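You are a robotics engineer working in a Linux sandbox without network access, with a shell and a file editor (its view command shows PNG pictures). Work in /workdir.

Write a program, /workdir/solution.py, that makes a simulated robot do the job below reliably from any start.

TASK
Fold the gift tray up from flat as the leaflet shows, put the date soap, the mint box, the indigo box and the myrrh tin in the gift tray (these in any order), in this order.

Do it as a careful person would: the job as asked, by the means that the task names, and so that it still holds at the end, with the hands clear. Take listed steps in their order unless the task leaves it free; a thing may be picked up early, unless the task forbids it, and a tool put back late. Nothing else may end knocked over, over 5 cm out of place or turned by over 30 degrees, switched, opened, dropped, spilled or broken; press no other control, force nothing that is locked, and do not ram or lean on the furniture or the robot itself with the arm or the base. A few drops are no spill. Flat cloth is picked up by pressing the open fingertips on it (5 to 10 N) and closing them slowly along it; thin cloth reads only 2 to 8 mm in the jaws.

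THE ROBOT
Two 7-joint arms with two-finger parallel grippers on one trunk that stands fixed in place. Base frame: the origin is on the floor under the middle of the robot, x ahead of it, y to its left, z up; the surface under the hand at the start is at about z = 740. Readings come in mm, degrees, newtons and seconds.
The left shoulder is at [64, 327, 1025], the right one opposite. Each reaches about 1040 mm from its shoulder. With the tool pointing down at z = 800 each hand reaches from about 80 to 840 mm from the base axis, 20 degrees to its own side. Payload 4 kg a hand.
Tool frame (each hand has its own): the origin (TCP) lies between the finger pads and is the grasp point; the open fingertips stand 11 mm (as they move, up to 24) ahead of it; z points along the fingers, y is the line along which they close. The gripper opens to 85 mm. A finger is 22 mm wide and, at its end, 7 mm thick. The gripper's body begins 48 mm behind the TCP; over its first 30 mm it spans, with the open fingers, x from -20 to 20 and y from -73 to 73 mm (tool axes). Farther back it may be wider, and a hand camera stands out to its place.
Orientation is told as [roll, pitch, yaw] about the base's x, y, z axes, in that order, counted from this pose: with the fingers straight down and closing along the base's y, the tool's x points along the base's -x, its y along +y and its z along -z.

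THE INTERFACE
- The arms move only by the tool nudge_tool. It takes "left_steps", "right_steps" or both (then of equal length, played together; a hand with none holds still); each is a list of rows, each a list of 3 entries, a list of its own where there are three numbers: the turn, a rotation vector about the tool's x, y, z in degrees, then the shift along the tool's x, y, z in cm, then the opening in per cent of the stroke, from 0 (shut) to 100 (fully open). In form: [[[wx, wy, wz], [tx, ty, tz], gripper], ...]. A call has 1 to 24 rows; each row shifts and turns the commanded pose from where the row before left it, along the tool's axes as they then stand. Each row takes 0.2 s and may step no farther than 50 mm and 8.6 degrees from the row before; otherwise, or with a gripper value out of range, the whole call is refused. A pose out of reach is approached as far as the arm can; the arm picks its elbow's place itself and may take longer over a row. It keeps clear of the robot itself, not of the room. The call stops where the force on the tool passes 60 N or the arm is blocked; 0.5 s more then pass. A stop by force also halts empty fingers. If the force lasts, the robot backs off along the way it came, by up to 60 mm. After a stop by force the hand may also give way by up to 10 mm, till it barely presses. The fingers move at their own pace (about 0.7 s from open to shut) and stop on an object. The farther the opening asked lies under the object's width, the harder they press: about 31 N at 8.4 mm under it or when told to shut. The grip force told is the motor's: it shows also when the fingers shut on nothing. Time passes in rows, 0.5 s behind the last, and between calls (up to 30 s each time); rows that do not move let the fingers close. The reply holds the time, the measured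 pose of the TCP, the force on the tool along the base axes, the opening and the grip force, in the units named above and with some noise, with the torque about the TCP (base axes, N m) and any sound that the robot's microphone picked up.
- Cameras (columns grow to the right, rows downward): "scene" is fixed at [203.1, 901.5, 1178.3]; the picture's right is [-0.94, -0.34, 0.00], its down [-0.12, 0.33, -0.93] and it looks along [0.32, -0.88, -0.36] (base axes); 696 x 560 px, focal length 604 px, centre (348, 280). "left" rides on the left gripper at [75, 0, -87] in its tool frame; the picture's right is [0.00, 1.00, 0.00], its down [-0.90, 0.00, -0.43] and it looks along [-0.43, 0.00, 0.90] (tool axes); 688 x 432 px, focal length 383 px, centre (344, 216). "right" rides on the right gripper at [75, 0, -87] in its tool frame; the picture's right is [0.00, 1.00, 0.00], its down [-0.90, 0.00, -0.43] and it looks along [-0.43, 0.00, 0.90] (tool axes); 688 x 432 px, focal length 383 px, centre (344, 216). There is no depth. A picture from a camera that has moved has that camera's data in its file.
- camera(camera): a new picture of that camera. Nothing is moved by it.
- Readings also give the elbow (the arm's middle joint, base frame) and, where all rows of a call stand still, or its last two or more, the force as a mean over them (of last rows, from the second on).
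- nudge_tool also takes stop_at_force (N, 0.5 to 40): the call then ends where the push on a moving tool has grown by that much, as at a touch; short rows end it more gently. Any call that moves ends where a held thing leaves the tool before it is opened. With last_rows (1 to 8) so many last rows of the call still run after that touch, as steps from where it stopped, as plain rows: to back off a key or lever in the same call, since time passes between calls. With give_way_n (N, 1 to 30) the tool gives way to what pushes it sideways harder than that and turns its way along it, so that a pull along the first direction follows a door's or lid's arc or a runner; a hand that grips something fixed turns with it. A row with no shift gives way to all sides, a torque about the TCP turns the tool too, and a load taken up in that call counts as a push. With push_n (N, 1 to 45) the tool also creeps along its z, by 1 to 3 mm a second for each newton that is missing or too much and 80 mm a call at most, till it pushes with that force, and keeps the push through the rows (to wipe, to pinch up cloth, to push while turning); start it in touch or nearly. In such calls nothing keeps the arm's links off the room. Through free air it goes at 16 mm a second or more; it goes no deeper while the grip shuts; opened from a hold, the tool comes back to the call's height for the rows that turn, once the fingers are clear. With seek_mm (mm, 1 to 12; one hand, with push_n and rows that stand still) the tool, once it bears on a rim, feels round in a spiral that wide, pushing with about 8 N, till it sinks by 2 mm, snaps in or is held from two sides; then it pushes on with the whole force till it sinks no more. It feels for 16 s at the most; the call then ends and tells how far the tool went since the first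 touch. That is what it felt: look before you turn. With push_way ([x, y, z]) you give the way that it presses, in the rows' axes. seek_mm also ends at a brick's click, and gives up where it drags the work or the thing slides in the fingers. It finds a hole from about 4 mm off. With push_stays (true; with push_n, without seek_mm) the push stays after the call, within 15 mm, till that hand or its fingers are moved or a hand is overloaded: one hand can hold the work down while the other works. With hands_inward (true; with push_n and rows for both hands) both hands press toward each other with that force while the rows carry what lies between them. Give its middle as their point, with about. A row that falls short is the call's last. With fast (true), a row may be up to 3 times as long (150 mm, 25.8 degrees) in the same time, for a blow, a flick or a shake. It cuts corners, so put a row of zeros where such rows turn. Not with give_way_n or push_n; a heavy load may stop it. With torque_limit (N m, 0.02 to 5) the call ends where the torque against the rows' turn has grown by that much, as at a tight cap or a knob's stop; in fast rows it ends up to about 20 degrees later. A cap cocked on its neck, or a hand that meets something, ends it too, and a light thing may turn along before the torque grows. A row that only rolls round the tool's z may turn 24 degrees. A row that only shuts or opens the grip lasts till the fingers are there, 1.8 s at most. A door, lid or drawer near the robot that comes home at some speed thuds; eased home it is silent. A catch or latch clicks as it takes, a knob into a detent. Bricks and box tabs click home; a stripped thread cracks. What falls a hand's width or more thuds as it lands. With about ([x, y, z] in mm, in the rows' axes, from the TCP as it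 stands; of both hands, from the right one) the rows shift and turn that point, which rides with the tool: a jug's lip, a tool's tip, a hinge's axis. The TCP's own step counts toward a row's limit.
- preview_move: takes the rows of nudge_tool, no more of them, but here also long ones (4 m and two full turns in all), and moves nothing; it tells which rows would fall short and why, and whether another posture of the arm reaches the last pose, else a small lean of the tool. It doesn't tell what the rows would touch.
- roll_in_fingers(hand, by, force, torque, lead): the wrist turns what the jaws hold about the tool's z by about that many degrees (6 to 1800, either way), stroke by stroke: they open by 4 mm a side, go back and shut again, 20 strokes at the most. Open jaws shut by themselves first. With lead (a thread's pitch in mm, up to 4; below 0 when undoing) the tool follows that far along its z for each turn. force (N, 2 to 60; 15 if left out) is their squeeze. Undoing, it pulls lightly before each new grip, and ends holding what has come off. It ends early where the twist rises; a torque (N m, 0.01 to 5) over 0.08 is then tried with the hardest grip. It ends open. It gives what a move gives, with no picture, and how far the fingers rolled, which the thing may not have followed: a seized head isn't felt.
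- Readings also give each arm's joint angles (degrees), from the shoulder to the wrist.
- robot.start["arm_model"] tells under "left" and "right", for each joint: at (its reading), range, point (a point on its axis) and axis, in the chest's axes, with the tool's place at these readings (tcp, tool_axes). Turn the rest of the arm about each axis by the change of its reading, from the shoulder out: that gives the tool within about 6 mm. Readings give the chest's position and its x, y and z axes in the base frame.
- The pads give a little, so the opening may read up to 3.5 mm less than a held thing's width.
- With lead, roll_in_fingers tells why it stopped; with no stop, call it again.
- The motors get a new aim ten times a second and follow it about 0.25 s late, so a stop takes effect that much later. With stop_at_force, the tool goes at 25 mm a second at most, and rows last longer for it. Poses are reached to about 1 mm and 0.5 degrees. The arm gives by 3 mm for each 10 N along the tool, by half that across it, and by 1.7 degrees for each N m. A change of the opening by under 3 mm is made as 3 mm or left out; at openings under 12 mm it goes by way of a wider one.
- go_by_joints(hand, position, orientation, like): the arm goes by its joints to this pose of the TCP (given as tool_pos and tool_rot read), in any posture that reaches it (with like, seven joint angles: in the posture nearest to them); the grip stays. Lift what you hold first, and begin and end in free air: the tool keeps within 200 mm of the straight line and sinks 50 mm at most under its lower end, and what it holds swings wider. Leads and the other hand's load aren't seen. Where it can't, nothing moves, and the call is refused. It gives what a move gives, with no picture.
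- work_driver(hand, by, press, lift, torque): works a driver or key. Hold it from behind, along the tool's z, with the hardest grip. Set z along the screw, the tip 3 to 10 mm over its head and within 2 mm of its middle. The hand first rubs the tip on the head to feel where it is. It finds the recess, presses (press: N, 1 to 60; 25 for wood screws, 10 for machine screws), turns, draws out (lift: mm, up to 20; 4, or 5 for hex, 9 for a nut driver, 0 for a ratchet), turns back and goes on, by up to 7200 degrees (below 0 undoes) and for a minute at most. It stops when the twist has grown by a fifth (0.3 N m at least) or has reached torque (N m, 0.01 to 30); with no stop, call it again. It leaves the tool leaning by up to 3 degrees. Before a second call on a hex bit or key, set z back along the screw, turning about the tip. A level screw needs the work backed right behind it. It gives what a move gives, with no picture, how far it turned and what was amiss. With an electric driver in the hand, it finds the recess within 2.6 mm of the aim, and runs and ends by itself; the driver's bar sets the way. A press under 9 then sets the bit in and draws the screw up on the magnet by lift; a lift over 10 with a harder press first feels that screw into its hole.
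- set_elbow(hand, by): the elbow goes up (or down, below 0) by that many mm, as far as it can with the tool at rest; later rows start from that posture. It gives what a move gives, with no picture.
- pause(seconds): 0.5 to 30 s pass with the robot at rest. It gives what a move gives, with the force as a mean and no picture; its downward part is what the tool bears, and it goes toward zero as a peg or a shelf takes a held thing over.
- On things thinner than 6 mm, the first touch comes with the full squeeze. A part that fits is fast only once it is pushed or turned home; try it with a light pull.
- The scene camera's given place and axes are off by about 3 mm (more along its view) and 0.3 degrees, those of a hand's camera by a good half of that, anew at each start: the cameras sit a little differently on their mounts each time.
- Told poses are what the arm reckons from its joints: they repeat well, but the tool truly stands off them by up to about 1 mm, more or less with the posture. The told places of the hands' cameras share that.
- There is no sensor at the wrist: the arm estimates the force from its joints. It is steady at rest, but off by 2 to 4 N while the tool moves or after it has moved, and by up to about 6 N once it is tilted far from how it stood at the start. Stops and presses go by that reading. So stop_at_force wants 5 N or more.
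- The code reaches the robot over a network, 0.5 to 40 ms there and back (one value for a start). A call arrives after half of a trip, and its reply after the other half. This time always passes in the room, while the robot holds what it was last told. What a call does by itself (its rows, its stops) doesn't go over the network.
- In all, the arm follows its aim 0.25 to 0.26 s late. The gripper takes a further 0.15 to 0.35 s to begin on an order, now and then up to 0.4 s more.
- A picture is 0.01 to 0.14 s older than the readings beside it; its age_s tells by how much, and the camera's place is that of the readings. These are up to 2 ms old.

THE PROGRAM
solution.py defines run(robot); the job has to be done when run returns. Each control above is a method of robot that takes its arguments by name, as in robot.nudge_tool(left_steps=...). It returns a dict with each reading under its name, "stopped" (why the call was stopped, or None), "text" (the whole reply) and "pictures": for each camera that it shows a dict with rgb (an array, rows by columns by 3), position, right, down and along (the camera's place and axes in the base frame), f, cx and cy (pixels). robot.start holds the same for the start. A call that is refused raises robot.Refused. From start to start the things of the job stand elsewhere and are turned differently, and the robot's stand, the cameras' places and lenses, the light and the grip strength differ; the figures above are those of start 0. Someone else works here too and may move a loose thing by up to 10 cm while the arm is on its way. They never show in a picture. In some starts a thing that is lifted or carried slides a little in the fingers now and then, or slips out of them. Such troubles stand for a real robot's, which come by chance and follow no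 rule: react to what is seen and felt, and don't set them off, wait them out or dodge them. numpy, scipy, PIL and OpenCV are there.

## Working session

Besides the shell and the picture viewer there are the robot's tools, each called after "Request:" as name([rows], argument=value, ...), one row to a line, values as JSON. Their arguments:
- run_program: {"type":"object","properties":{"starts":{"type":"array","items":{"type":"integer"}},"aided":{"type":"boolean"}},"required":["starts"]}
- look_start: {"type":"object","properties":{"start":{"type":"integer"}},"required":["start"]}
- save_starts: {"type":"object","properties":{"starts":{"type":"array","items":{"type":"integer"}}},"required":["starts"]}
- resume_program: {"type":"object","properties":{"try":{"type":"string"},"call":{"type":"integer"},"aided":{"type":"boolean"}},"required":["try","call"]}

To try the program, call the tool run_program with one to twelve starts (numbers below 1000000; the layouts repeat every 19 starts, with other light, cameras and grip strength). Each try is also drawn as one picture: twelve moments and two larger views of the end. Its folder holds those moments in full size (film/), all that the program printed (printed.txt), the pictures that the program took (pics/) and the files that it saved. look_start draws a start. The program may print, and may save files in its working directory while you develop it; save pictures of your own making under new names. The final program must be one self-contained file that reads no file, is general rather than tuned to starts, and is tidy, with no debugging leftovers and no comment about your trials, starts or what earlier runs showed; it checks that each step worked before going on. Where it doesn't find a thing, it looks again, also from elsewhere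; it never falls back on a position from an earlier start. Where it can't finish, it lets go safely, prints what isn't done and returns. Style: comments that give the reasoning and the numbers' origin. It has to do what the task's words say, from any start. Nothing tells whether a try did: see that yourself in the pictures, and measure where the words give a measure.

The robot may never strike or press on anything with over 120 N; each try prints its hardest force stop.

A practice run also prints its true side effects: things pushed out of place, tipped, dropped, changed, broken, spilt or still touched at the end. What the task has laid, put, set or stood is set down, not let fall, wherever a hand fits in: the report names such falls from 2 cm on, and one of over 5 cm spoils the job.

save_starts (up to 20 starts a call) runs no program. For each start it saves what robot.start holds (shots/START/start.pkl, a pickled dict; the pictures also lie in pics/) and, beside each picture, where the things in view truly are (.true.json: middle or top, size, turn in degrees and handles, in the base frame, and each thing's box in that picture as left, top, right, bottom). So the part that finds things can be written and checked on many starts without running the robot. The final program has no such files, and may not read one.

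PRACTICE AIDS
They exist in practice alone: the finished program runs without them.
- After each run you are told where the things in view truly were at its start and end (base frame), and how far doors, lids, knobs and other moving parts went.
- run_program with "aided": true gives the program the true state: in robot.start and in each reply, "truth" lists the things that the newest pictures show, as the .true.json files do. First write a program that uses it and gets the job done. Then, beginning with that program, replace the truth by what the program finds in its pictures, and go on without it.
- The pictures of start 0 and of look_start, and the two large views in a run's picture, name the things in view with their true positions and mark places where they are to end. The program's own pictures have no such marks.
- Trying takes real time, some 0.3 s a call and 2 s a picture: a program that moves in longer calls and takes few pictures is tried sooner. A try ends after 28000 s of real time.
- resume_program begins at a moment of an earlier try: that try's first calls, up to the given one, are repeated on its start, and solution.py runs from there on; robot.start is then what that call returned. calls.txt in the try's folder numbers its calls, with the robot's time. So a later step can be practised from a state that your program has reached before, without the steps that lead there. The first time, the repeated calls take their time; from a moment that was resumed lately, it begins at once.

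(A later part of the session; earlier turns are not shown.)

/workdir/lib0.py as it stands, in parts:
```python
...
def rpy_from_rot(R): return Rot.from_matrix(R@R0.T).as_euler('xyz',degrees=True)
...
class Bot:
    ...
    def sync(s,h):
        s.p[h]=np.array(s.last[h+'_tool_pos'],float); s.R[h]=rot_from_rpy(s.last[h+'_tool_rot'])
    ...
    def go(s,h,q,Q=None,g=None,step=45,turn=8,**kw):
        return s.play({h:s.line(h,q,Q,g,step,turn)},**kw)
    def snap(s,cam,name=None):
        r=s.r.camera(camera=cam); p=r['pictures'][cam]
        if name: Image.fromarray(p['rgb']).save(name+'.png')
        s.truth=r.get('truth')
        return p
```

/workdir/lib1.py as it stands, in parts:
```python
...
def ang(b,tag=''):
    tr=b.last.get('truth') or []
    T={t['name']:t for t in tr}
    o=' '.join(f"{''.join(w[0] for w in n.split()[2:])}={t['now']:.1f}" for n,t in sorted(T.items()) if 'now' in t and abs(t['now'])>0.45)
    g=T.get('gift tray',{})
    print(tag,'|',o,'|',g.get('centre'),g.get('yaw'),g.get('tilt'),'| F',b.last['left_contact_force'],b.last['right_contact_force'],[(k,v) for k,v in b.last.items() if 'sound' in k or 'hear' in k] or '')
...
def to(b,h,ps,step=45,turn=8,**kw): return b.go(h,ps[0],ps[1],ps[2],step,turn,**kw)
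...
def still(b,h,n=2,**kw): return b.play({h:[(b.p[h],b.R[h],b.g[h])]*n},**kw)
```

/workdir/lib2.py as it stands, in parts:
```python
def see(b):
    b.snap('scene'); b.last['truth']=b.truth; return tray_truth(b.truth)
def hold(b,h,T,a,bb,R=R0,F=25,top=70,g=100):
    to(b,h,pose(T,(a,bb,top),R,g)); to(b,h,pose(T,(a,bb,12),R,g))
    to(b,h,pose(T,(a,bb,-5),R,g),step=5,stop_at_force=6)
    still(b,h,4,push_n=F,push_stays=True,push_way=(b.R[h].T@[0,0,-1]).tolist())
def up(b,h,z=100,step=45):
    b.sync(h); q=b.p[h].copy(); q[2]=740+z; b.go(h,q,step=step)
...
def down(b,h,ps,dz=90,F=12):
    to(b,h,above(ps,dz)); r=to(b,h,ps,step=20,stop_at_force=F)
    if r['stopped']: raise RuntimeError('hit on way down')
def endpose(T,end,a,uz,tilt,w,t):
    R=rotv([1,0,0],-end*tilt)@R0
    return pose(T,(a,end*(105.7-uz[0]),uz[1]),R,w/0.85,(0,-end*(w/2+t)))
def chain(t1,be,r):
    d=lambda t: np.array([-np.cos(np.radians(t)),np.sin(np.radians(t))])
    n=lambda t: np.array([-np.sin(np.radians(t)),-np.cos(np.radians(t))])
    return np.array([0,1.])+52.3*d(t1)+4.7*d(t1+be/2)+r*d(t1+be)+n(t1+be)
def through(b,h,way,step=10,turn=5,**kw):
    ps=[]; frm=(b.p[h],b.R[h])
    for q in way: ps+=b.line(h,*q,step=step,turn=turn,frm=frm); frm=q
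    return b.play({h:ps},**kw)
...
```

```bash
cd /workdir; ls runs; cat runs/024*/printed.txt | head -120; ls runs/024*/pics
```

```text
002_start0
003_start15
004_start15
005_start15
006_start15
007_start15
008_start15
009_start15
010_start15
011_start15
012_start15
013_start15
014_start0
015_start0
016_start0
017_start0
018_start0
019_start0
020_start0
021_start0
022_start0
023_start0
024_start0
start | bw=78.1 fw=72.6 lbe=76.0 lfe=76.5 rfe=76.4 | [393.0, 97.0, 741.0] -88.0 0 | F [-1.3, 1.9, 26.2] [-1.8, -0.6, 0.1] 
[-12.0, 26.7, -38.5, 116.4, 3.8, 36.9, 156.3]
A0 | bw=77.1 fw=72.6 lbe=75.5 lfe=76.5 rbe=76.5 rfe=76.4 row=21.9 | [393.0, 97.0, 741.0] -88.0 0 | F [-1.1, 1.7, 25.9] [-0.3, -2.6, 0.2] 
A32 | bw=77.1 fw=72.6 lbe=75.5 lfe=76.5 rbe=76.5 rfe=76.4 riw=3.9 row=35.5 rwt=4.3 | [393.0, 97.0, 741.0] -88.0 0 | F [-1.3, 1.9, 25.9] [-0.7, -1.9, -1.5] 
A42 | bw=76.8 fw=72.6 lbe=75.5 lfe=76.5 rbe=76.6 rfe=76.4 riw=5.9 row=48.9 rwt=6.5 | [393.0, 97.0, 741.0] -88.0 0 | F [-1.2, 1.8, 26.2] [-2.2, -3.6, -0.3] 
B52 | bw=73.9 fw=72.3 lbe=75.5 lfe=76.5 rbe=80.9 rfe=80.2 riw=5.8 row=64.0 rwt=6.5 | [393.0, 97.0, 741.0] -88.0 0 | F [-1.3, 1.6, 25.9] [-1.4, -1.7, -0.1] 
B70 | bw=73.2 fw=72.3 lbe=75.5 lfe=76.4 rbe=88.8 rfe=88.7 riw=5.0 row=87.5 rwt=5.6 | [393.0, 97.0, 741.0] -88.0 0 | F [-1.2, 1.7, 26.0] [-1.1, -2.0, -1.2] 
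B82 | bw=70.6 fw=70.4 lbe=75.5 lfe=76.4 rbe=127.7 rfe=127.5 riw=6.2 row=103.9 rwt=7.8 | [393.0, 97.0, 741.0] -88.0 0 | F [-1.1, 1.7, 26.0] [-0.8, -3.6, -0.1] 
C | bw=67.1 fw=66.8 lbe=75.5 lfe=76.4 rbe=151.9 rfe=151.2 riw=7.5 row=121.6 rwt=11.7 | [393.0, 97.0, 741.0] -88.0 0 | F [-1.0, 1.5, 25.7] [-3.0, -1.9, 4.3] 
C | bw=62.7 fw=62.7 lbe=75.5 lfe=76.4 rbe=164.8 rfe=164.7 riw=-2.1 row=133.1 rwt=13.1 | [393.0, 97.0, 741.0] -88.0 0 | F [-1.3, 3.0, 26.3] [-1.5, -3.5, 14.5] 
C | bw=37.1 fw=37.2 lbe=75.5 lfe=76.4 rbe=166.3 rfe=166.4 riw=-14.9 row=155.3 rwt=-16.1 | [393.0, 97.0, 741.0] -88.0 0 | F [-2.0, 3.2, 24.1] [-0.7, -2.0, 12.1] 
w 28 28.8 0.0 | bw=36.2 fw=36.3 lbe=75.5 lfe=76.4 rbe=165.9 rfe=166.0 riw=-13.5 row=155.4 rwt=-17.1 | [393.0, 97.0, 741.0] -88.0 0 | F [-2.0, 3.3, 24.4] [-0.4, -0.8, 2.9] 
SHORT right 6.6 [34.8, 44.0, -14.9, 100.2, 17.4, 39.1, 122.5] ["right joints allow a turn about the tool's z of: [360.0, -90.0]"]
w 18 18.3 0.0 | bw=36.2 fw=36.3 lbe=75.5 lfe=76.4 rbe=164.0 rfe=164.0 riw=-11.4 row=152.9 rwt=-15.1 | [393.0, 97.0, 741.0] -88.0 0 | F [-1.9, 3.4, 24.5] [-1.2, -0.7, 0.7] 
SHORT right 6.9 [34.4, 43.9, -14.9, 100.8, 17.5, 38.6, 122.6] ["right joints allow a turn about the tool's z of: [360.0, -90.0]"]
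w 9 8.7 0.1 | bw=36.3 fw=36.5 lbe=75.5 lfe=76.4 rbe=161.2 rfe=161.2 riw=-8.8 row=149.6 rwt=-12.3 | [393.0, 97.0, 741.0] -88.0 0 | F [-1.8, 2.7, 24.3] [-0.3, 0.7, 1.6] 
SHORT right 6.8 [34.5, 43.8, -14.9, 100.9, 17.5, 38.6, 122.6] ["right joints allow a turn about the tool's z of: [360.0, -90.0]"]
shut 0.0 | bw=40.1 fw=40.3 lbe=75.5 lfe=76.4 rbe=159.4 rfe=159.4 riw=-6.1 row=146.3 rwt=-9.4 | [393.0, 97.0, 741.0] -88.0 0 | F [-1.6, 2.4, 24.1] [-0.2, 0.9, 0.8] 
["right joints allow a turn about the tool's z of: [360.0, -90.0]"]
SHORT right 6.9 [34.4, 43.7, -14.9, 101.0, 17.5, 38.6, 122.6] ["right joints allow a turn about the tool's z of: [360.0, -90.0]"]
open | bw=37.1 fw=37.2 lbe=75.5 lfe=76.4 rbe=156.7 rfe=156.8 riw=-4.6 row=144.5 rwt=-7.9 | [393.0, 97.0, 741.0] -88.0 0 | F [-1.6, 2.1, 24.0] [1.0, -2.8, 1.9] 
off | bw=40.2 fw=40.3 lbe=75.5 lfe=76.4 rbe=156.0 rfe=156.1 riw=-3.2 row=142.9 rwt=-6.3 | [393.0, 97.0, 741.0] -88.0 0 | F [-1.3, 1.8, 24.0] [-0.7, -0.6, 0.1] 
[32.5, 35.1, -17.7, 97.1, 13.8, 50.8, 125.9]
SHORT left 11.0 [160.2, -59.5, 98.8, 117.5, 65.4, 69.5, 86.3] ["left joints allow a turn about the tool's z of: [100.0, -290.0]"]
end | bw=54.9 fw=55.1 lbe=75.5 lfe=76.4 rbe=113.8 rfe=113.9 row=104.2 rwt=-2.9 | [393.0, 98.0, 741.0] -88.0 0 | F [0.5, 0.3, -2.0] [-0.8, -0.3, -0.4] 
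148_scene.json
148_scene.png
149_scene.json
149_scene.png
154_right.json
154_right.png
158_right.json
158_right.png
161_right.json
161_right.png
164_right.json
164_right.png
166_right.json
166_right.png
169_right.json
169_right.png
174_right.json
174_right.png
177_right.json
177_right.png
179_scene.json
179_scene.png
```

```bash
cd /workdir; cat mont.py; python mont.py 024 '*right.png' 3 0.75
```

```text
import sys,glob,os
from PIL import Image, ImageDraw
# usage: mont.py run [pattern] [cols] [scale] [from] [to]
run=sorted(glob.glob(f'runs/{sys.argv[1]}*'))[0]
pat=sys.argv[2] if len(sys.argv)>2 else '*'
cols=int(sys.argv[3]) if len(sys.argv)>3 else 3
sc=float(sys.argv[4]) if len(sys.argv)>4 else 0.8
fs=[f for p in pat.split(',') for f in sorted(glob.glob(f'{run}/pics/{p}.png')) if '/000_' not in f]
if len(sys.argv)>5: fs=fs[int(sys.argv[5]):int(sys.argv[6]) if len(sys.argv)>6 else None]
ims=[Image.open(f) for f in fs]
w=int(max(i.size[0] for i in ims)*sc); h=int(max(i.size[1] for i in ims)*sc)
M=Image.new('RGB',(w*cols,h*((len(ims)+cols-1)//cols)))
for k,(f,i) in enumerate(zip(fs,ims)):
    j=i.resize((int(i.size[0]*sc),int(i.size[1]*sc)),Image.LANCZOS); ImageDraw.Draw(j).text((3,3),os.path.basename(f),fill=(255,255,0)); M.paste(j,((k%cols)*w,(k//cols)*h))
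M.save('/tmp/a.png'); print(M.size,len(ims))Traceback (most recent call last):
  File "/workdir/mont.py", line 11, in <module>
    w=int(max(i.size[0] for i in ims)*sc); h=int(max(i.size[1] for i in ims)*sc)
          ~~~^^^^^^^^^^^^^^^^^^^^^^^^
ValueError: max() iterable argument is empty
```

View /tmp/a.png

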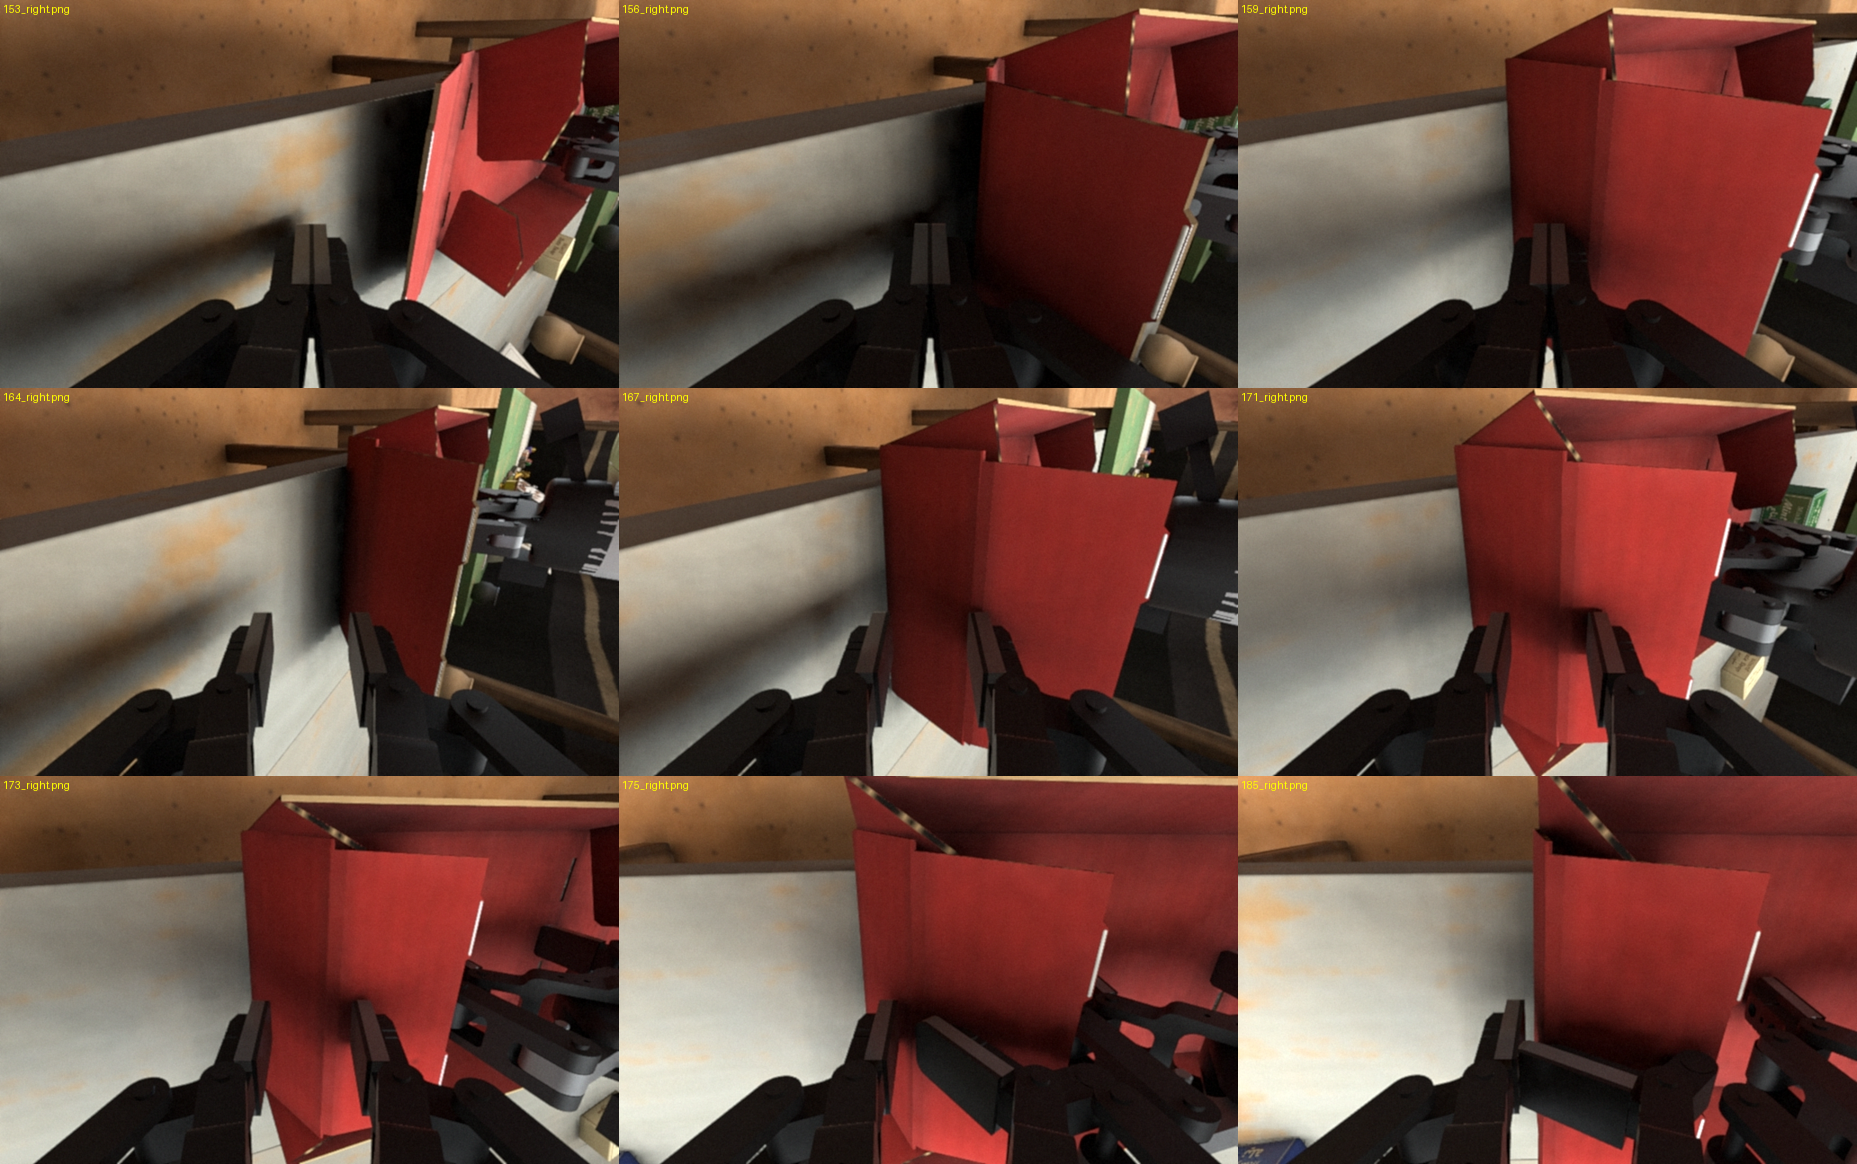

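View /workdir/start0/pics/000_scene.png

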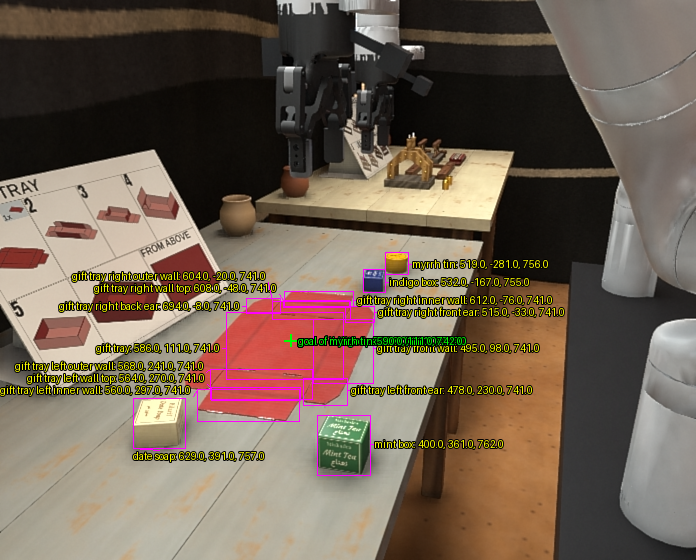

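```bash
cd /workdir; python mont.py 024 '*right' 3 0.75
```

```text
(1548, 972) 8
```

View /tmp/a.png

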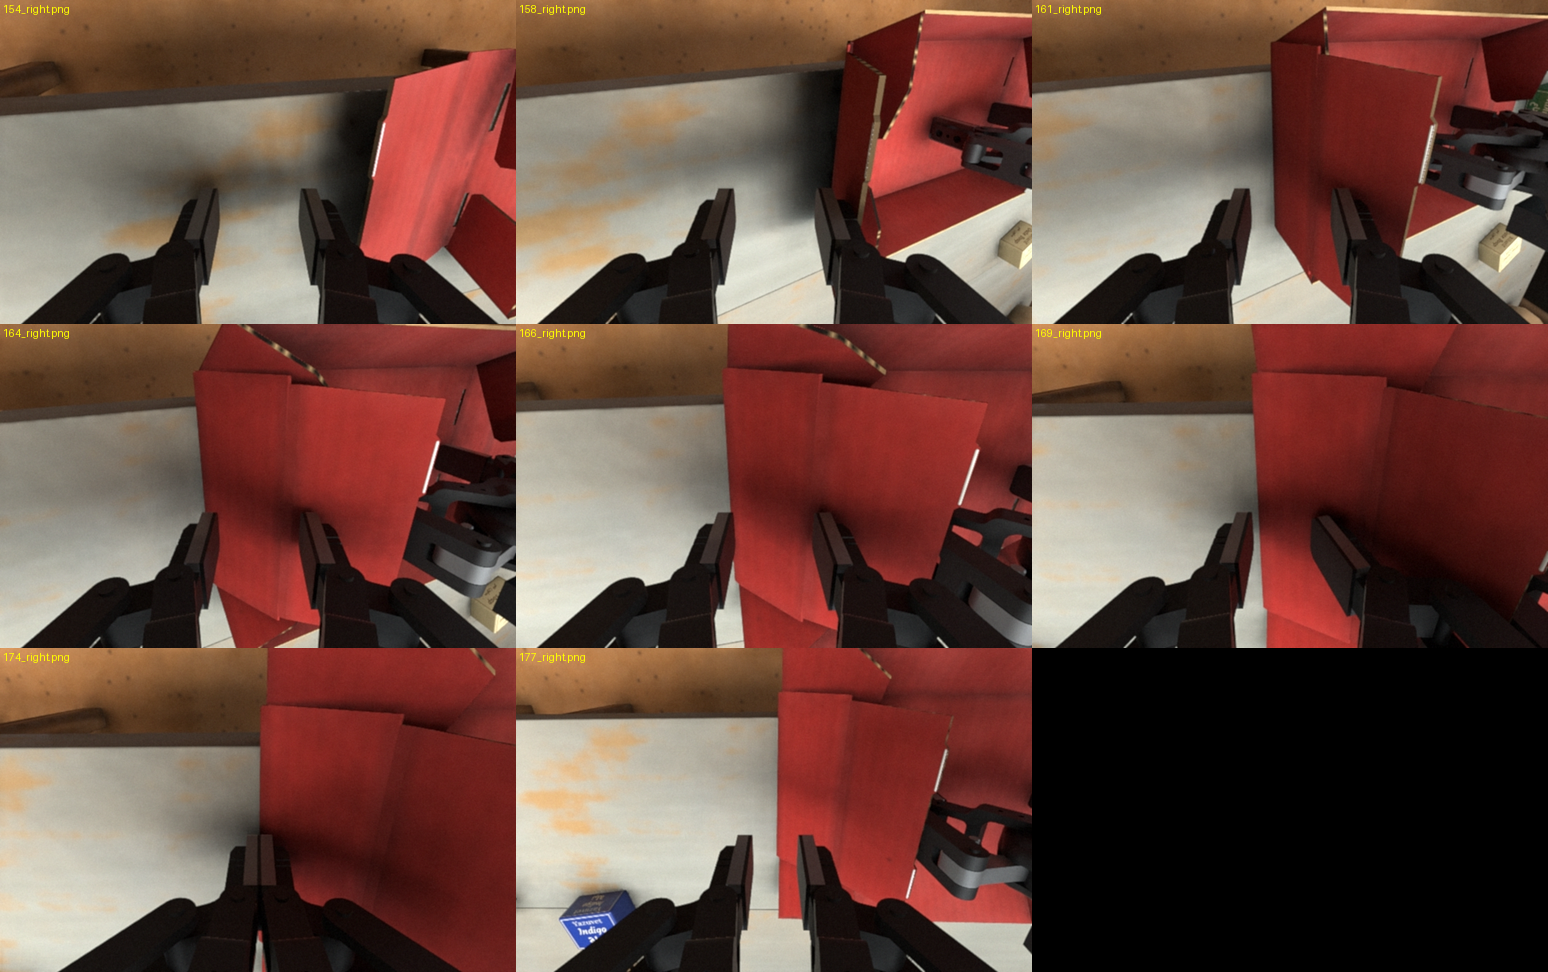

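```bash
cd /workdir; cat >> lib2.py <<'EOF'
def txt(b): return [l for l in b.last['text'].split('\n') if not l.startswith(('left_','right_','chest','time'))]
def fork(T,end,th,tilt,w,s,du=0):
    t=np.radians(tilt); return endpose(T,end,0,chain(th,0,48.3)+s*np.array([np.sin(t),-np.cos(t)])+[du,0],tilt,w,-w)
def pinched(T,end,t1,be,r=20):
    return endpose(T,end,0,chain(t1,be,r),90-t1-be,0,-1)
EOF
cat > exp.py <<'EOF'
def run(robot):
    b=Bot(robot); b.g['right']=0; b.g['left']=100; T=see(b); ang(b,'start'); h='right'; end=-1
    ps=endpose(T,-1,0,(-125,120),15,0,7)
    b.last=robot.go_by_joints(hand='right',position=ps[0].tolist(),orientation=rpy_from_rot(ps[1]).tolist(),like=[30,10,0,120,0,50,120]); b.sync('right'); print(b.last['right_joint angles'])
    down(b,h,fork(T,end,21,30,34,20,-42),70); b.snap(h)
    through(b,h,[fork(T,end,21,30,34,20)]); ang(b,'F21')
    through(b,h,[fork(T,end,35,25,34,22),fork(T,end,50,20,34,24),fork(T,end,65,12,30,26)]); ang(b,'F65')
    through(b,h,[fork(T,end,78,6,20,28),fork(T,end,88,2,10,28)]); ang(b,'F88'); b.snap(h)
    through(b,h,[pinched(T,end,88,0)]); b.go(h,b.p[h],g=0); still(b,h,3); ang(b,f"pinched {b.last['right_opening']} {b.last['right_grip_force']} {b.last['right_ft_torque']}"); b.snap(h)
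    for t1,be in ((70,20),(52,38),(35,55)):
        through(b,h,[pinched(T,end,t1,be)]); ang(b,f"P {t1} {be} {b.last['right_opening']} {b.last['right_ft_torque']}")
    b.snap(h)
    up(b,'left',150); b.go('left',b.p['left']+[0,330,100]); ang(b,'holder off')
    for t1,be in ((30,75),(25,95),(22,110),(22,120)):
        through(b,h,[pinched(T,end,t1,be)]); ang(b,f"P {t1} {be} {b.last['right_opening']} {b.last['right_ft_torque']} {b.last['right_joint angles']}")
    b.snap(h); b.snap('scene')
    for t1,be in ((25,95),(30,75),(30,60)):
        through(b,h,[pinched(T,end,t1,be)]); ang(b,f"P {t1} {be} {b.last['right_opening']} {b.last['right_ft_torque']}")
    b.go(h,b.p[h],g=35); still(b,h,3); ang(b,'open'); up(b,h,160); b.snap(h); see(b); ang(b,'end')
EOF
cat lib0.py lib1.py lib2.py exp.py > solution.py
```

```text
(no output)
```

Request:
resume_program(try="022_start0", call=117, aided=true)

```text
start 0: the program ran to its end; ended at 232 s after 33 calls; force stops 0; side effects: none; picture: runs/025_start0/film.png
truly, at the start (base frame, mm): gift tray middle [586.0, 111.0, 741.0], turned -82.0 degrees; date soap middle [629.0, 391.0, 757.0], turned 117.0 degrees; gift tray inside top [590.0, 111.0, 742.0], turned -82.0 degrees; mint box middle [400.0, 361.0, 762.0], turned -174.0 degrees; indigo box middle [532.0, -167.0, 755.0], turned 102.0 degrees; myrrh tin middle [519.0, -281.0, 756.0], turned -143.0 degrees; gift tray right front ear middle [515.0, -33.0, 741.0], turned to 0.0 degrees (shut 90.0, open 0.0); gift tray right inner wall middle [612.0, -76.0, 741.0], turned to 0.0 degrees (shut 90.0, open 0.0); gift tray right wall top middle [608.0, -48.0, 741.0], turned to 0.0 degrees (shut 90.0, open 0.0); gift tray right outer wall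 middle [604.0, -20.0, 741.0], turned to 0.0 degrees (shut 90.0, open 0.0); gift tray left front ear middle [478.0, 230.0, 741.0], turned to 0.0 degrees (shut 90.0, open 0.0); gift tray left inner wall middle [560.0, 297.0, 741.0], turned to 0.0 degrees (shut 90.0, open 0.0); gift tray left wall top middle [564.0, 270.0, 741.0], turned to 0.0 degrees (shut 90.0, open 0.0); gift tray right back ear middle [694.0, -8.0, 741.0], turned to 0.0 degrees (shut 90.0, open 0.0); gift tray left outer wall middle [568.0, 241.0, 741.0], turned to 0.0 degrees (shut 90.0, open 0.0); gift tray front wall middle [495.0, 98.0, 741.0], turned to 0.0 degrees (shut 90.0, open 0.0)
truly, at the end (base frame, mm): gift tray middle [393.0, 97.0, 741.0], turned -88.0 degrees; date soap middle [629.0, 391.0, 757.0], turned 117.0 degrees; gift tray inside top [397.0, 97.0, 742.0], turned -88.0 degrees; mint box middle [400.0, 361.0, 762.0], turned -174.0 degrees; indigo box middle [532.0, -167.0, 755.0], turned 102.0 degrees; myrrh tin middle [519.0, -281.0, 756.0], turned -143.0 degrees; gift tray right inner wall middle [398.0, -56.0, 799.0], turned to 53.4 degrees (shut 90.0, open 0.0); gift tray right wall top middle [398.0, -54.0, 772.0], turned to 1.4 degrees (shut 90.0, open 0.0); gift tray right front ear middle [350.0, -15.0, 773.0], turned to 76.4 degrees (shut 90.0, open 0.0); gift tray right back ear middle [442.0, -12.0, 773.0], turned to 76.4 degrees (shut 90.0, open 0.0); gift tray right outer wall middle [397.0, -31.0, 756.0], turned to 34.3 degrees (shut 90.0, open 0.0); gift tray back wall middle [466.0, 99.0, 766.0], turned to 73.3 degrees (shut 90.0, open 0.0); gift tray front wall middle [319.0, 94.0, 766.0], turned to 72.3 degrees (shut 90.0, open 0.0); gift tray left front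 ear middle [343.0, 205.0, 773.0], turned to 76.3 degrees (shut 90.0, open 0.0); gift tray left back ear middle [435.0, 209.0, 773.0], turned to 75.5 degrees (shut 90.0, open 0.0); gift tray left inner wall middle [386.0, 285.0, 741.0], turned to -0.0 degrees (shut 90.0, open 0.0)
truly, parts that move: gift tray right front ear turns from 90 (shut) to 0 (open) degrees: 0 at the start, 0 to 88.2 on the way, 76.4 at the end; gift tray right inner wall turns from 90 (shut) to 0 (open) degrees: 0 at the start, 0 to 106.6 on the way, 53.4 at the end; gift tray right wall top turns from 90 (shut) to 0 (open) degrees: 0 at the start, 0 to 14.7 on the way, 1.4 at the end; gift tray right outer wall turns from 90 (shut) to 0 (open) degrees: 0 at the start, 0 to 86.1 on the way, 34.3 at the end; gift tray left front ear turns from 90 (shut) to 0 (open) degrees: 0 at the start, 0 to 76.5 on the way, 76.3 at the end; gift tray left inner wall turns from 90 (shut) to 0 (open) degrees: 0 at the start, 0 to 0 on the way, -0 at the end; gift tray left wall top turns from 90 (shut) to 0 (open) degrees: 0 at the start, 0 to 0 on the way, -0 at the end; gift tray right back ear turns from 90 (shut) to 0 (open) degrees: 0 at the start, 0 to 88.3 on the way, 76.4 at the end
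5 lfe=76.4 rbe=76.9 rfe=76.8 riw=23.4 row=51.3 | [393.0, 97.0, 741.0] -88.0 0 | F [-1.1, 1.8, 26.0] [-0.9, 3.6, 0.9] 
P 35 55 2.1 [-0.03, 0.31, 0.02] | bw=73.3 fw=72.3 lbe=75.5 lfe=76.4 rbe=76.9 rfe=76.8 riw=38.8 row=35.9 | [393.0, 97.0, 741.0] -88.0 0 | F [-1.2, 1.8, 26.1] [-0.4, 3.5, 1.4] 
SHORT left 10.2 [157.8, -55.2, 92.9, 114.4, 58.7, 74.2, 90.2] ["left joints allow a turn about the tool's z of: [100.0, -300.0]"]
SHORT left 12.9 [105.1, -60.3, 70.0, 107.2, 55.6, 97.7, 137.0] ["left joints allow a turn about the tool's z of: [50.0, -360.0]"]
holder off | bw=73.3 fw=72.3 lbe=75.5 lfe=76.4 rbe=76.8 rfe=76.7 riw=40.7 row=36.9 rwt=12.3 | [394.0, 96.0, 741.0] -88.0 0 | F [0.1, -1.2, 0.0] [-1.3, 0.1, 2.2] 
P 30 75 2.1 [0.39, 0.45, -0.02] [34.9, 43.4, -19.8, 94.4, 27.1, 58.8, 113.9] | bw=73.3 fw=72.3 lbe=75.5 lfe=76.4 rbe=76.7 rfe=76.6 riw=60.1 row=32.3 rwt=12.3 | [392.0, 97.0, 741.0] -88.0 0 | F [-0.3, -0.9, -1.0] [1.7, -1.2, 3.5] 
P 25 95 2.1 [0.0, 0.02, -0.04] [44.8, 52.6, -15.4, 81.3, 29.7, 75.9, 110.3] | bw=73.3 fw=72.3 lbe=75.5 lfe=76.4 rbe=76.7 rfe=76.6 riw=80.5 row=27.5 rwt=11.9 | [393.0, 97.0, 741.0] -88.0 0 | F [-0.2, -1.1, -1.0] [-0.3, 0.5, 3.2] 
P 22 110 2.1 [0.2, 0.13, -0.16] [50.8, 61.6, -12.2, 69.3, 30.9, 89.6, 109.9] | bw=73.3 fw=72.3 lbe=75.5 lfe=76.4 rbe=76.6 rfe=76.5 riw=95.7 row=24.9 rwt=11.4 | [393.0, 98.0, 741.0] -88.0 0 | F [-0.2, -1.1, -1.0] [0.2, -0.1, 2.6] 
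P 22 120 2.1 [-0.09, 0.51, -0.52] [54.9, 69.6, -9.6, 58.4, 32.3, 100.9, 111.4] | bw=73.3 fw=72.3 lbe=75.5 lfe=76.4 rbe=76.6 rfe=76.5 riw=106.6 row=25.4 rwt=10.0 | [394.0, 98.0, 741.0] -88.0 0 | F [0.2, -0.8, -1.4] [2.8, 1.4, 2.8] 
P 25 95 2.1 [-0.23, 0.26, -0.34] | bw=73.3 fw=72.3 lbe=75.5 lfe=76.3 rbe=76.6 rfe=76.5 riw=86.2 row=28.0 rwt=5.9 | [394.0, 97.0, 741.0] -88.0 0 | F [0.4, -0.8, -1.3] [1.4, 1.5, 1.2] 
P 30 75 2.1 [0.0, 0.07, -0.21] | bw=73.3 fw=72.3 lbe=75.5 lfe=76.3 rbe=76.5 rfe=76.4 riw=69.2 row=32.3 rwt=3.6 | [393.0, 97.0, 741.0] -88.0 0 | F [0.4, -0.9, -1.4] [-1.1, 0.9, 0.3] 
P 30 60 2.1 [-0.09, -0.02, -0.19] | bw=73.3 fw=72.3 lbe=75.5 lfe=76.3 rbe=76.4 rfe=76.4 riw=57.2 row=31.2 rwt=1.8 | [393.0, 97.0, 741.0] -88.0 0 | F [0.5, -0.8, -1.4] [-0.8, 0.0, -0.1] 
open | bw=73.3 fw=72.3 lbe=75.5 lfe=76.3 rbe=76.4 rfe=76.4 riw=53.4 row=34.3 rwt=1.4 | [393.0, 97.0, 741.0] -88.0 0 | F [0.6, -0.8, -1.4] [-0.8, -0.1, -0.2] 
end | bw=73.3 fw=72.3 lbe=75.5 lfe=76.3 rbe=76.4 rfe=76.4 riw=53.4 row=34.3 rwt=1.4 | [393.0, 97.0, 741.0] -88.0 0 | F [0.5, -0.9, -1.2] [0.0, -1.5, -0.5]
```

```bash
cd /workdir; head -12 runs/025*/printed.txt; cat runs/025*/calls.txt | tail -8; python mont.py 025 '*' 3 0.75
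```

```text
start | bw=78.1 fw=72.6 lbe=76.0 lfe=76.5 rfe=76.4 | [393.0, 97.0, 741.0] -88.0 0 | F [-1.3, 1.9, 26.2] [-1.8, -0.6, 0.1] 
[-11.5, 26.7, -37.9, 116.2, 3.5, 37.0, 156.5]
F21 | bw=77.1 fw=72.6 lbe=75.5 lfe=76.5 rbe=76.5 rfe=76.4 row=20.8 | [393.0, 97.0, 741.0] -88.0 0 | F [-1.2, 1.8, 25.8] [-0.5, -2.1, 1.2] 
F65 | bw=75.3 fw=72.5 lbe=75.5 lfe=76.5 rbe=78.7 rfe=77.0 riw=7.1 row=56.4 rwt=7.7 | [393.0, 97.0, 741.0] -88.0 0 | F [-1.2, 1.4, 25.9] [-1.1, -2.3, 1.8] 
F88 | bw=73.3 fw=72.3 lbe=75.5 lfe=76.5 rbe=87.3 rfe=87.2 riw=5.1 row=83.0 rwt=5.9 | [393.0, 97.0, 741.0] -88.0 0 | F [-1.1, 1.6, 25.9] [-0.5, -2.7, 1.2] 
pinched 2.1 24.9 [-0.24, 0.08, -0.19] | bw=73.3 fw=72.3 lbe=75.5 lfe=76.4 rbe=88.3 rfe=88.2 riw=0.6 row=86.1 | [393.0, 97.0, 741.0] -88.0 0 | F [-1.1, 1.7, 26.1] [0.4, 1.1, 0.2] 
P 70 20 2.1 [-0.13, -0.38, -0.32] | bw=73.3 fw=72.3 lbe=75.5 lfe=76.4 rbe=82.6 rfe=82.3 riw=10.5 row=69.3 | [393.0, 97.0, 741.0] -88.0 0 | F [-1.1, 1.6, 26.0] [-1.1, 2.9, 0.7] 
P 52 38 2.1 [-0.05, 0.15, -0.18] | bw=73.3 fw=72.3 lbe=75.5 lfe=76.4 rbe=76.9 rfe=76.8 riw=23.4 row=51.3 | [393.0, 97.0, 741.0] -88.0 0 | F [-1.1, 1.8, 26.0] [-0.9, 3.6, 0.9] 
P 35 55 2.1 [-0.03, 0.31, 0.02] | bw=73.3 fw=72.3 lbe=75.5 lfe=76.4 rbe=76.9 rfe=76.8 riw=38.8 row=35.9 | [393.0, 97.0, 741.0] -88.0 0 | F [-1.2, 1.8, 26.1] [-0.4, 3.5, 1.4] 
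SHORT left 10.2 [157.8, -55.2, 92.9, 114.4, 58.7, 74.2, 90.2] ["left joints allow a turn about the tool's z of: [100.0, -300.0]"]
SHORT left 12.9 [105.1, -60.3, 70.0, 107.2, 55.6, 97.7, 137.0] ["left joints allow a turn about the tool's z of: [50.0, -360.0]"]
holder off | bw=73.3 fw=72.3 lbe=75.5 lfe=76.4 rbe=76.8 rfe=76.7 riw=40.7 row=36.9 rwt=12.3 | [394.0, 96.0, 741.0] -88.0 0 | F [0.1, -1.2, 0.0] [-1.3, 0.1, 2.2] 
143 225.9 s nudge_tool
144 227.1 s nudge_tool
145 228.4 s nudge_tool
146 229.5 s nudge_tool
147 230.6 s nudge_tool
148 231.5 s nudge_tool
149 231.5 s camera
150 231.6 s camera
(1566, 1680) 10
```

View /tmp/a.png

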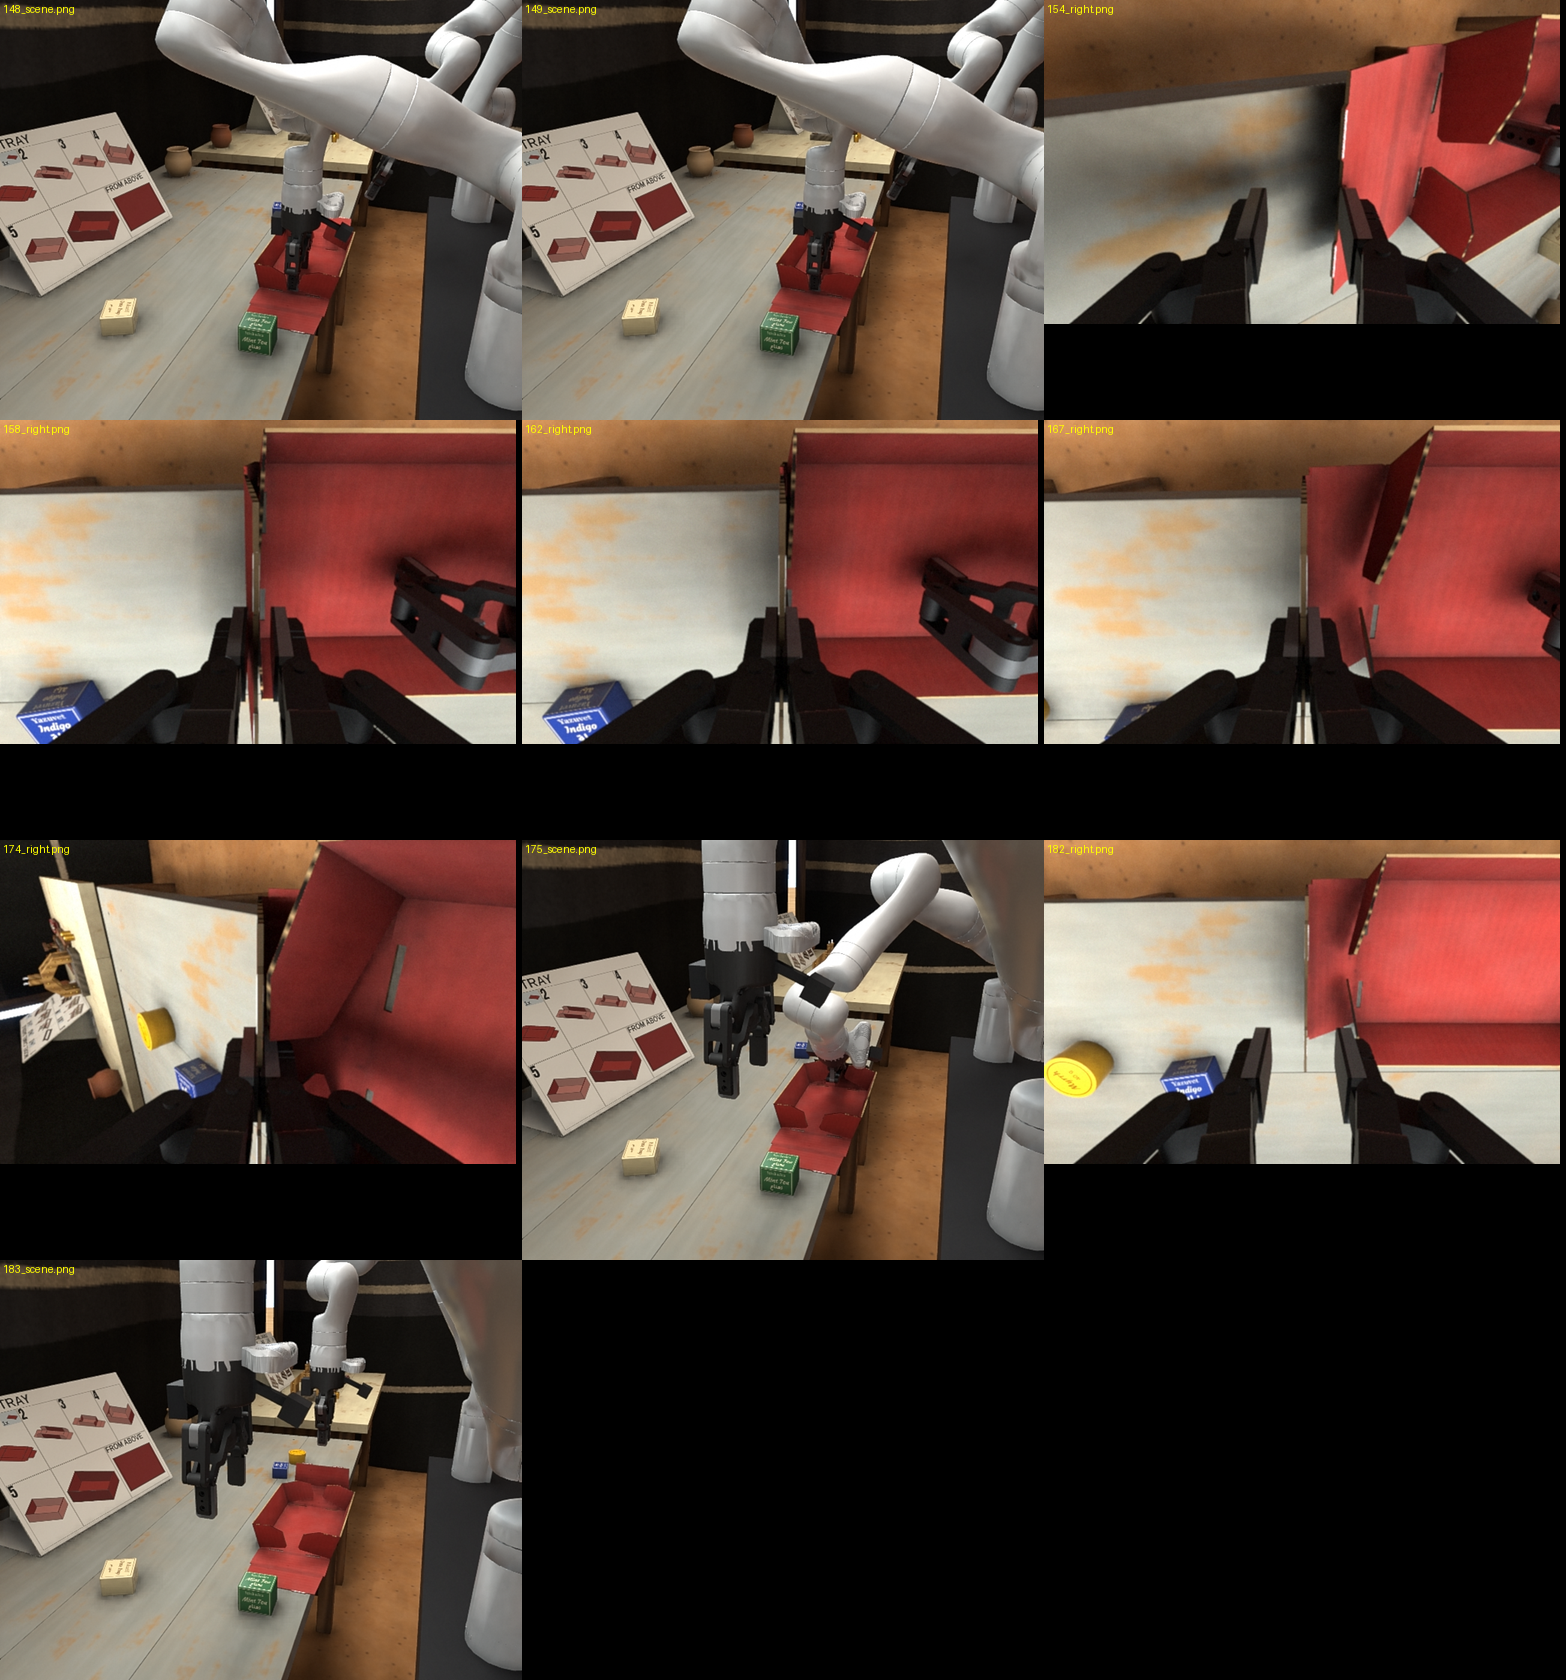

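```bash
cd /workdir; cat >> lib2.py <<'EOF'
def chain2(t1,b1,ga,r,o=1):
    d=lambda t: np.array([-np.cos(np.radians(t)),np.sin(np.radians(t))])
    n=lambda t: np.array([-np.sin(np.radians(t)),-np.cos(np.radians(t))])
    return np.array([0,1.])+52.3*d(t1)+4.7*d(t1+b1)+r*d(ga)+o*n(ga)
def roll2(b,h,T,end):
    def B(t1,ga,tilt,w,r=38,du=0):
        t=7 if ga-90+tilt<90 else 0
        return endpose(T,end,0,chain2(t1,8,ga,r)+[du,0],tilt,w,t)
    down(b,h,B(34,89,25,46,du=-20),70); b.snap(h)
    through(b,h,[B(34,89,25,46),B(50,115,30,46)]); ang(b,'B50')
    through(b,h,[B(65,140,35,46)],stop_at_force=20); ang(b,'B65'); b.snap(h)
    through(b,h,[B(78,156,35,46)],stop_at_force=20); ang(b,'B78')
    through(b,h,[B(88,170,33,45)],stop_at_force=20); ang(b,'B88'); b.snap(h)
    for ga,tilt,w in ((185,22,43),(200,12,39),(215,4,33),(230,0,27),(245,0,19)):
        through(b,h,[B(90,ga,tilt,w)],stop_at_force=20); ang(b,f'C{ga}'); b.snap(h)
    C=lambda z,tilt,w: endpose(T,end,0,(-1.5,z),tilt,w,-w)
    for w in (12,7):
        q=C(18,0,w); b.go(h,q[0],q[1],q[2]); ang(b,f"w {w} {b.last[h+'_opening']} {b.last[h+'_grip_force']} {txt(b)}")
    b.go(h,b.p[h],g=0); ang(b,f"shut {b.last[h+'_opening']} {txt(b)}"); b.snap(h)
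    b.go(h,b.p[h],g=25); ang(b,'open'); up(b,h,120); b.snap(h); ang(b,'off')
EOF
cat > exp.py <<'EOF'
def run(robot):
    b=Bot(robot); b.g['right']=35; b.g['left']=100; T=see(b); ang(b,'start'); h='right'; end=-1
    to(b,h,endpose(T,-1,0,(-100,150),25,46,7))
    hold(b,'left',T,0,45,top=120)
    roll2(b,h,T,end)
    up(b,'left',150); see(b); ang(b,'end')
EOF
cat lib0.py lib1.py lib2.py exp.py > solution.py
```

```text
(no output)
```

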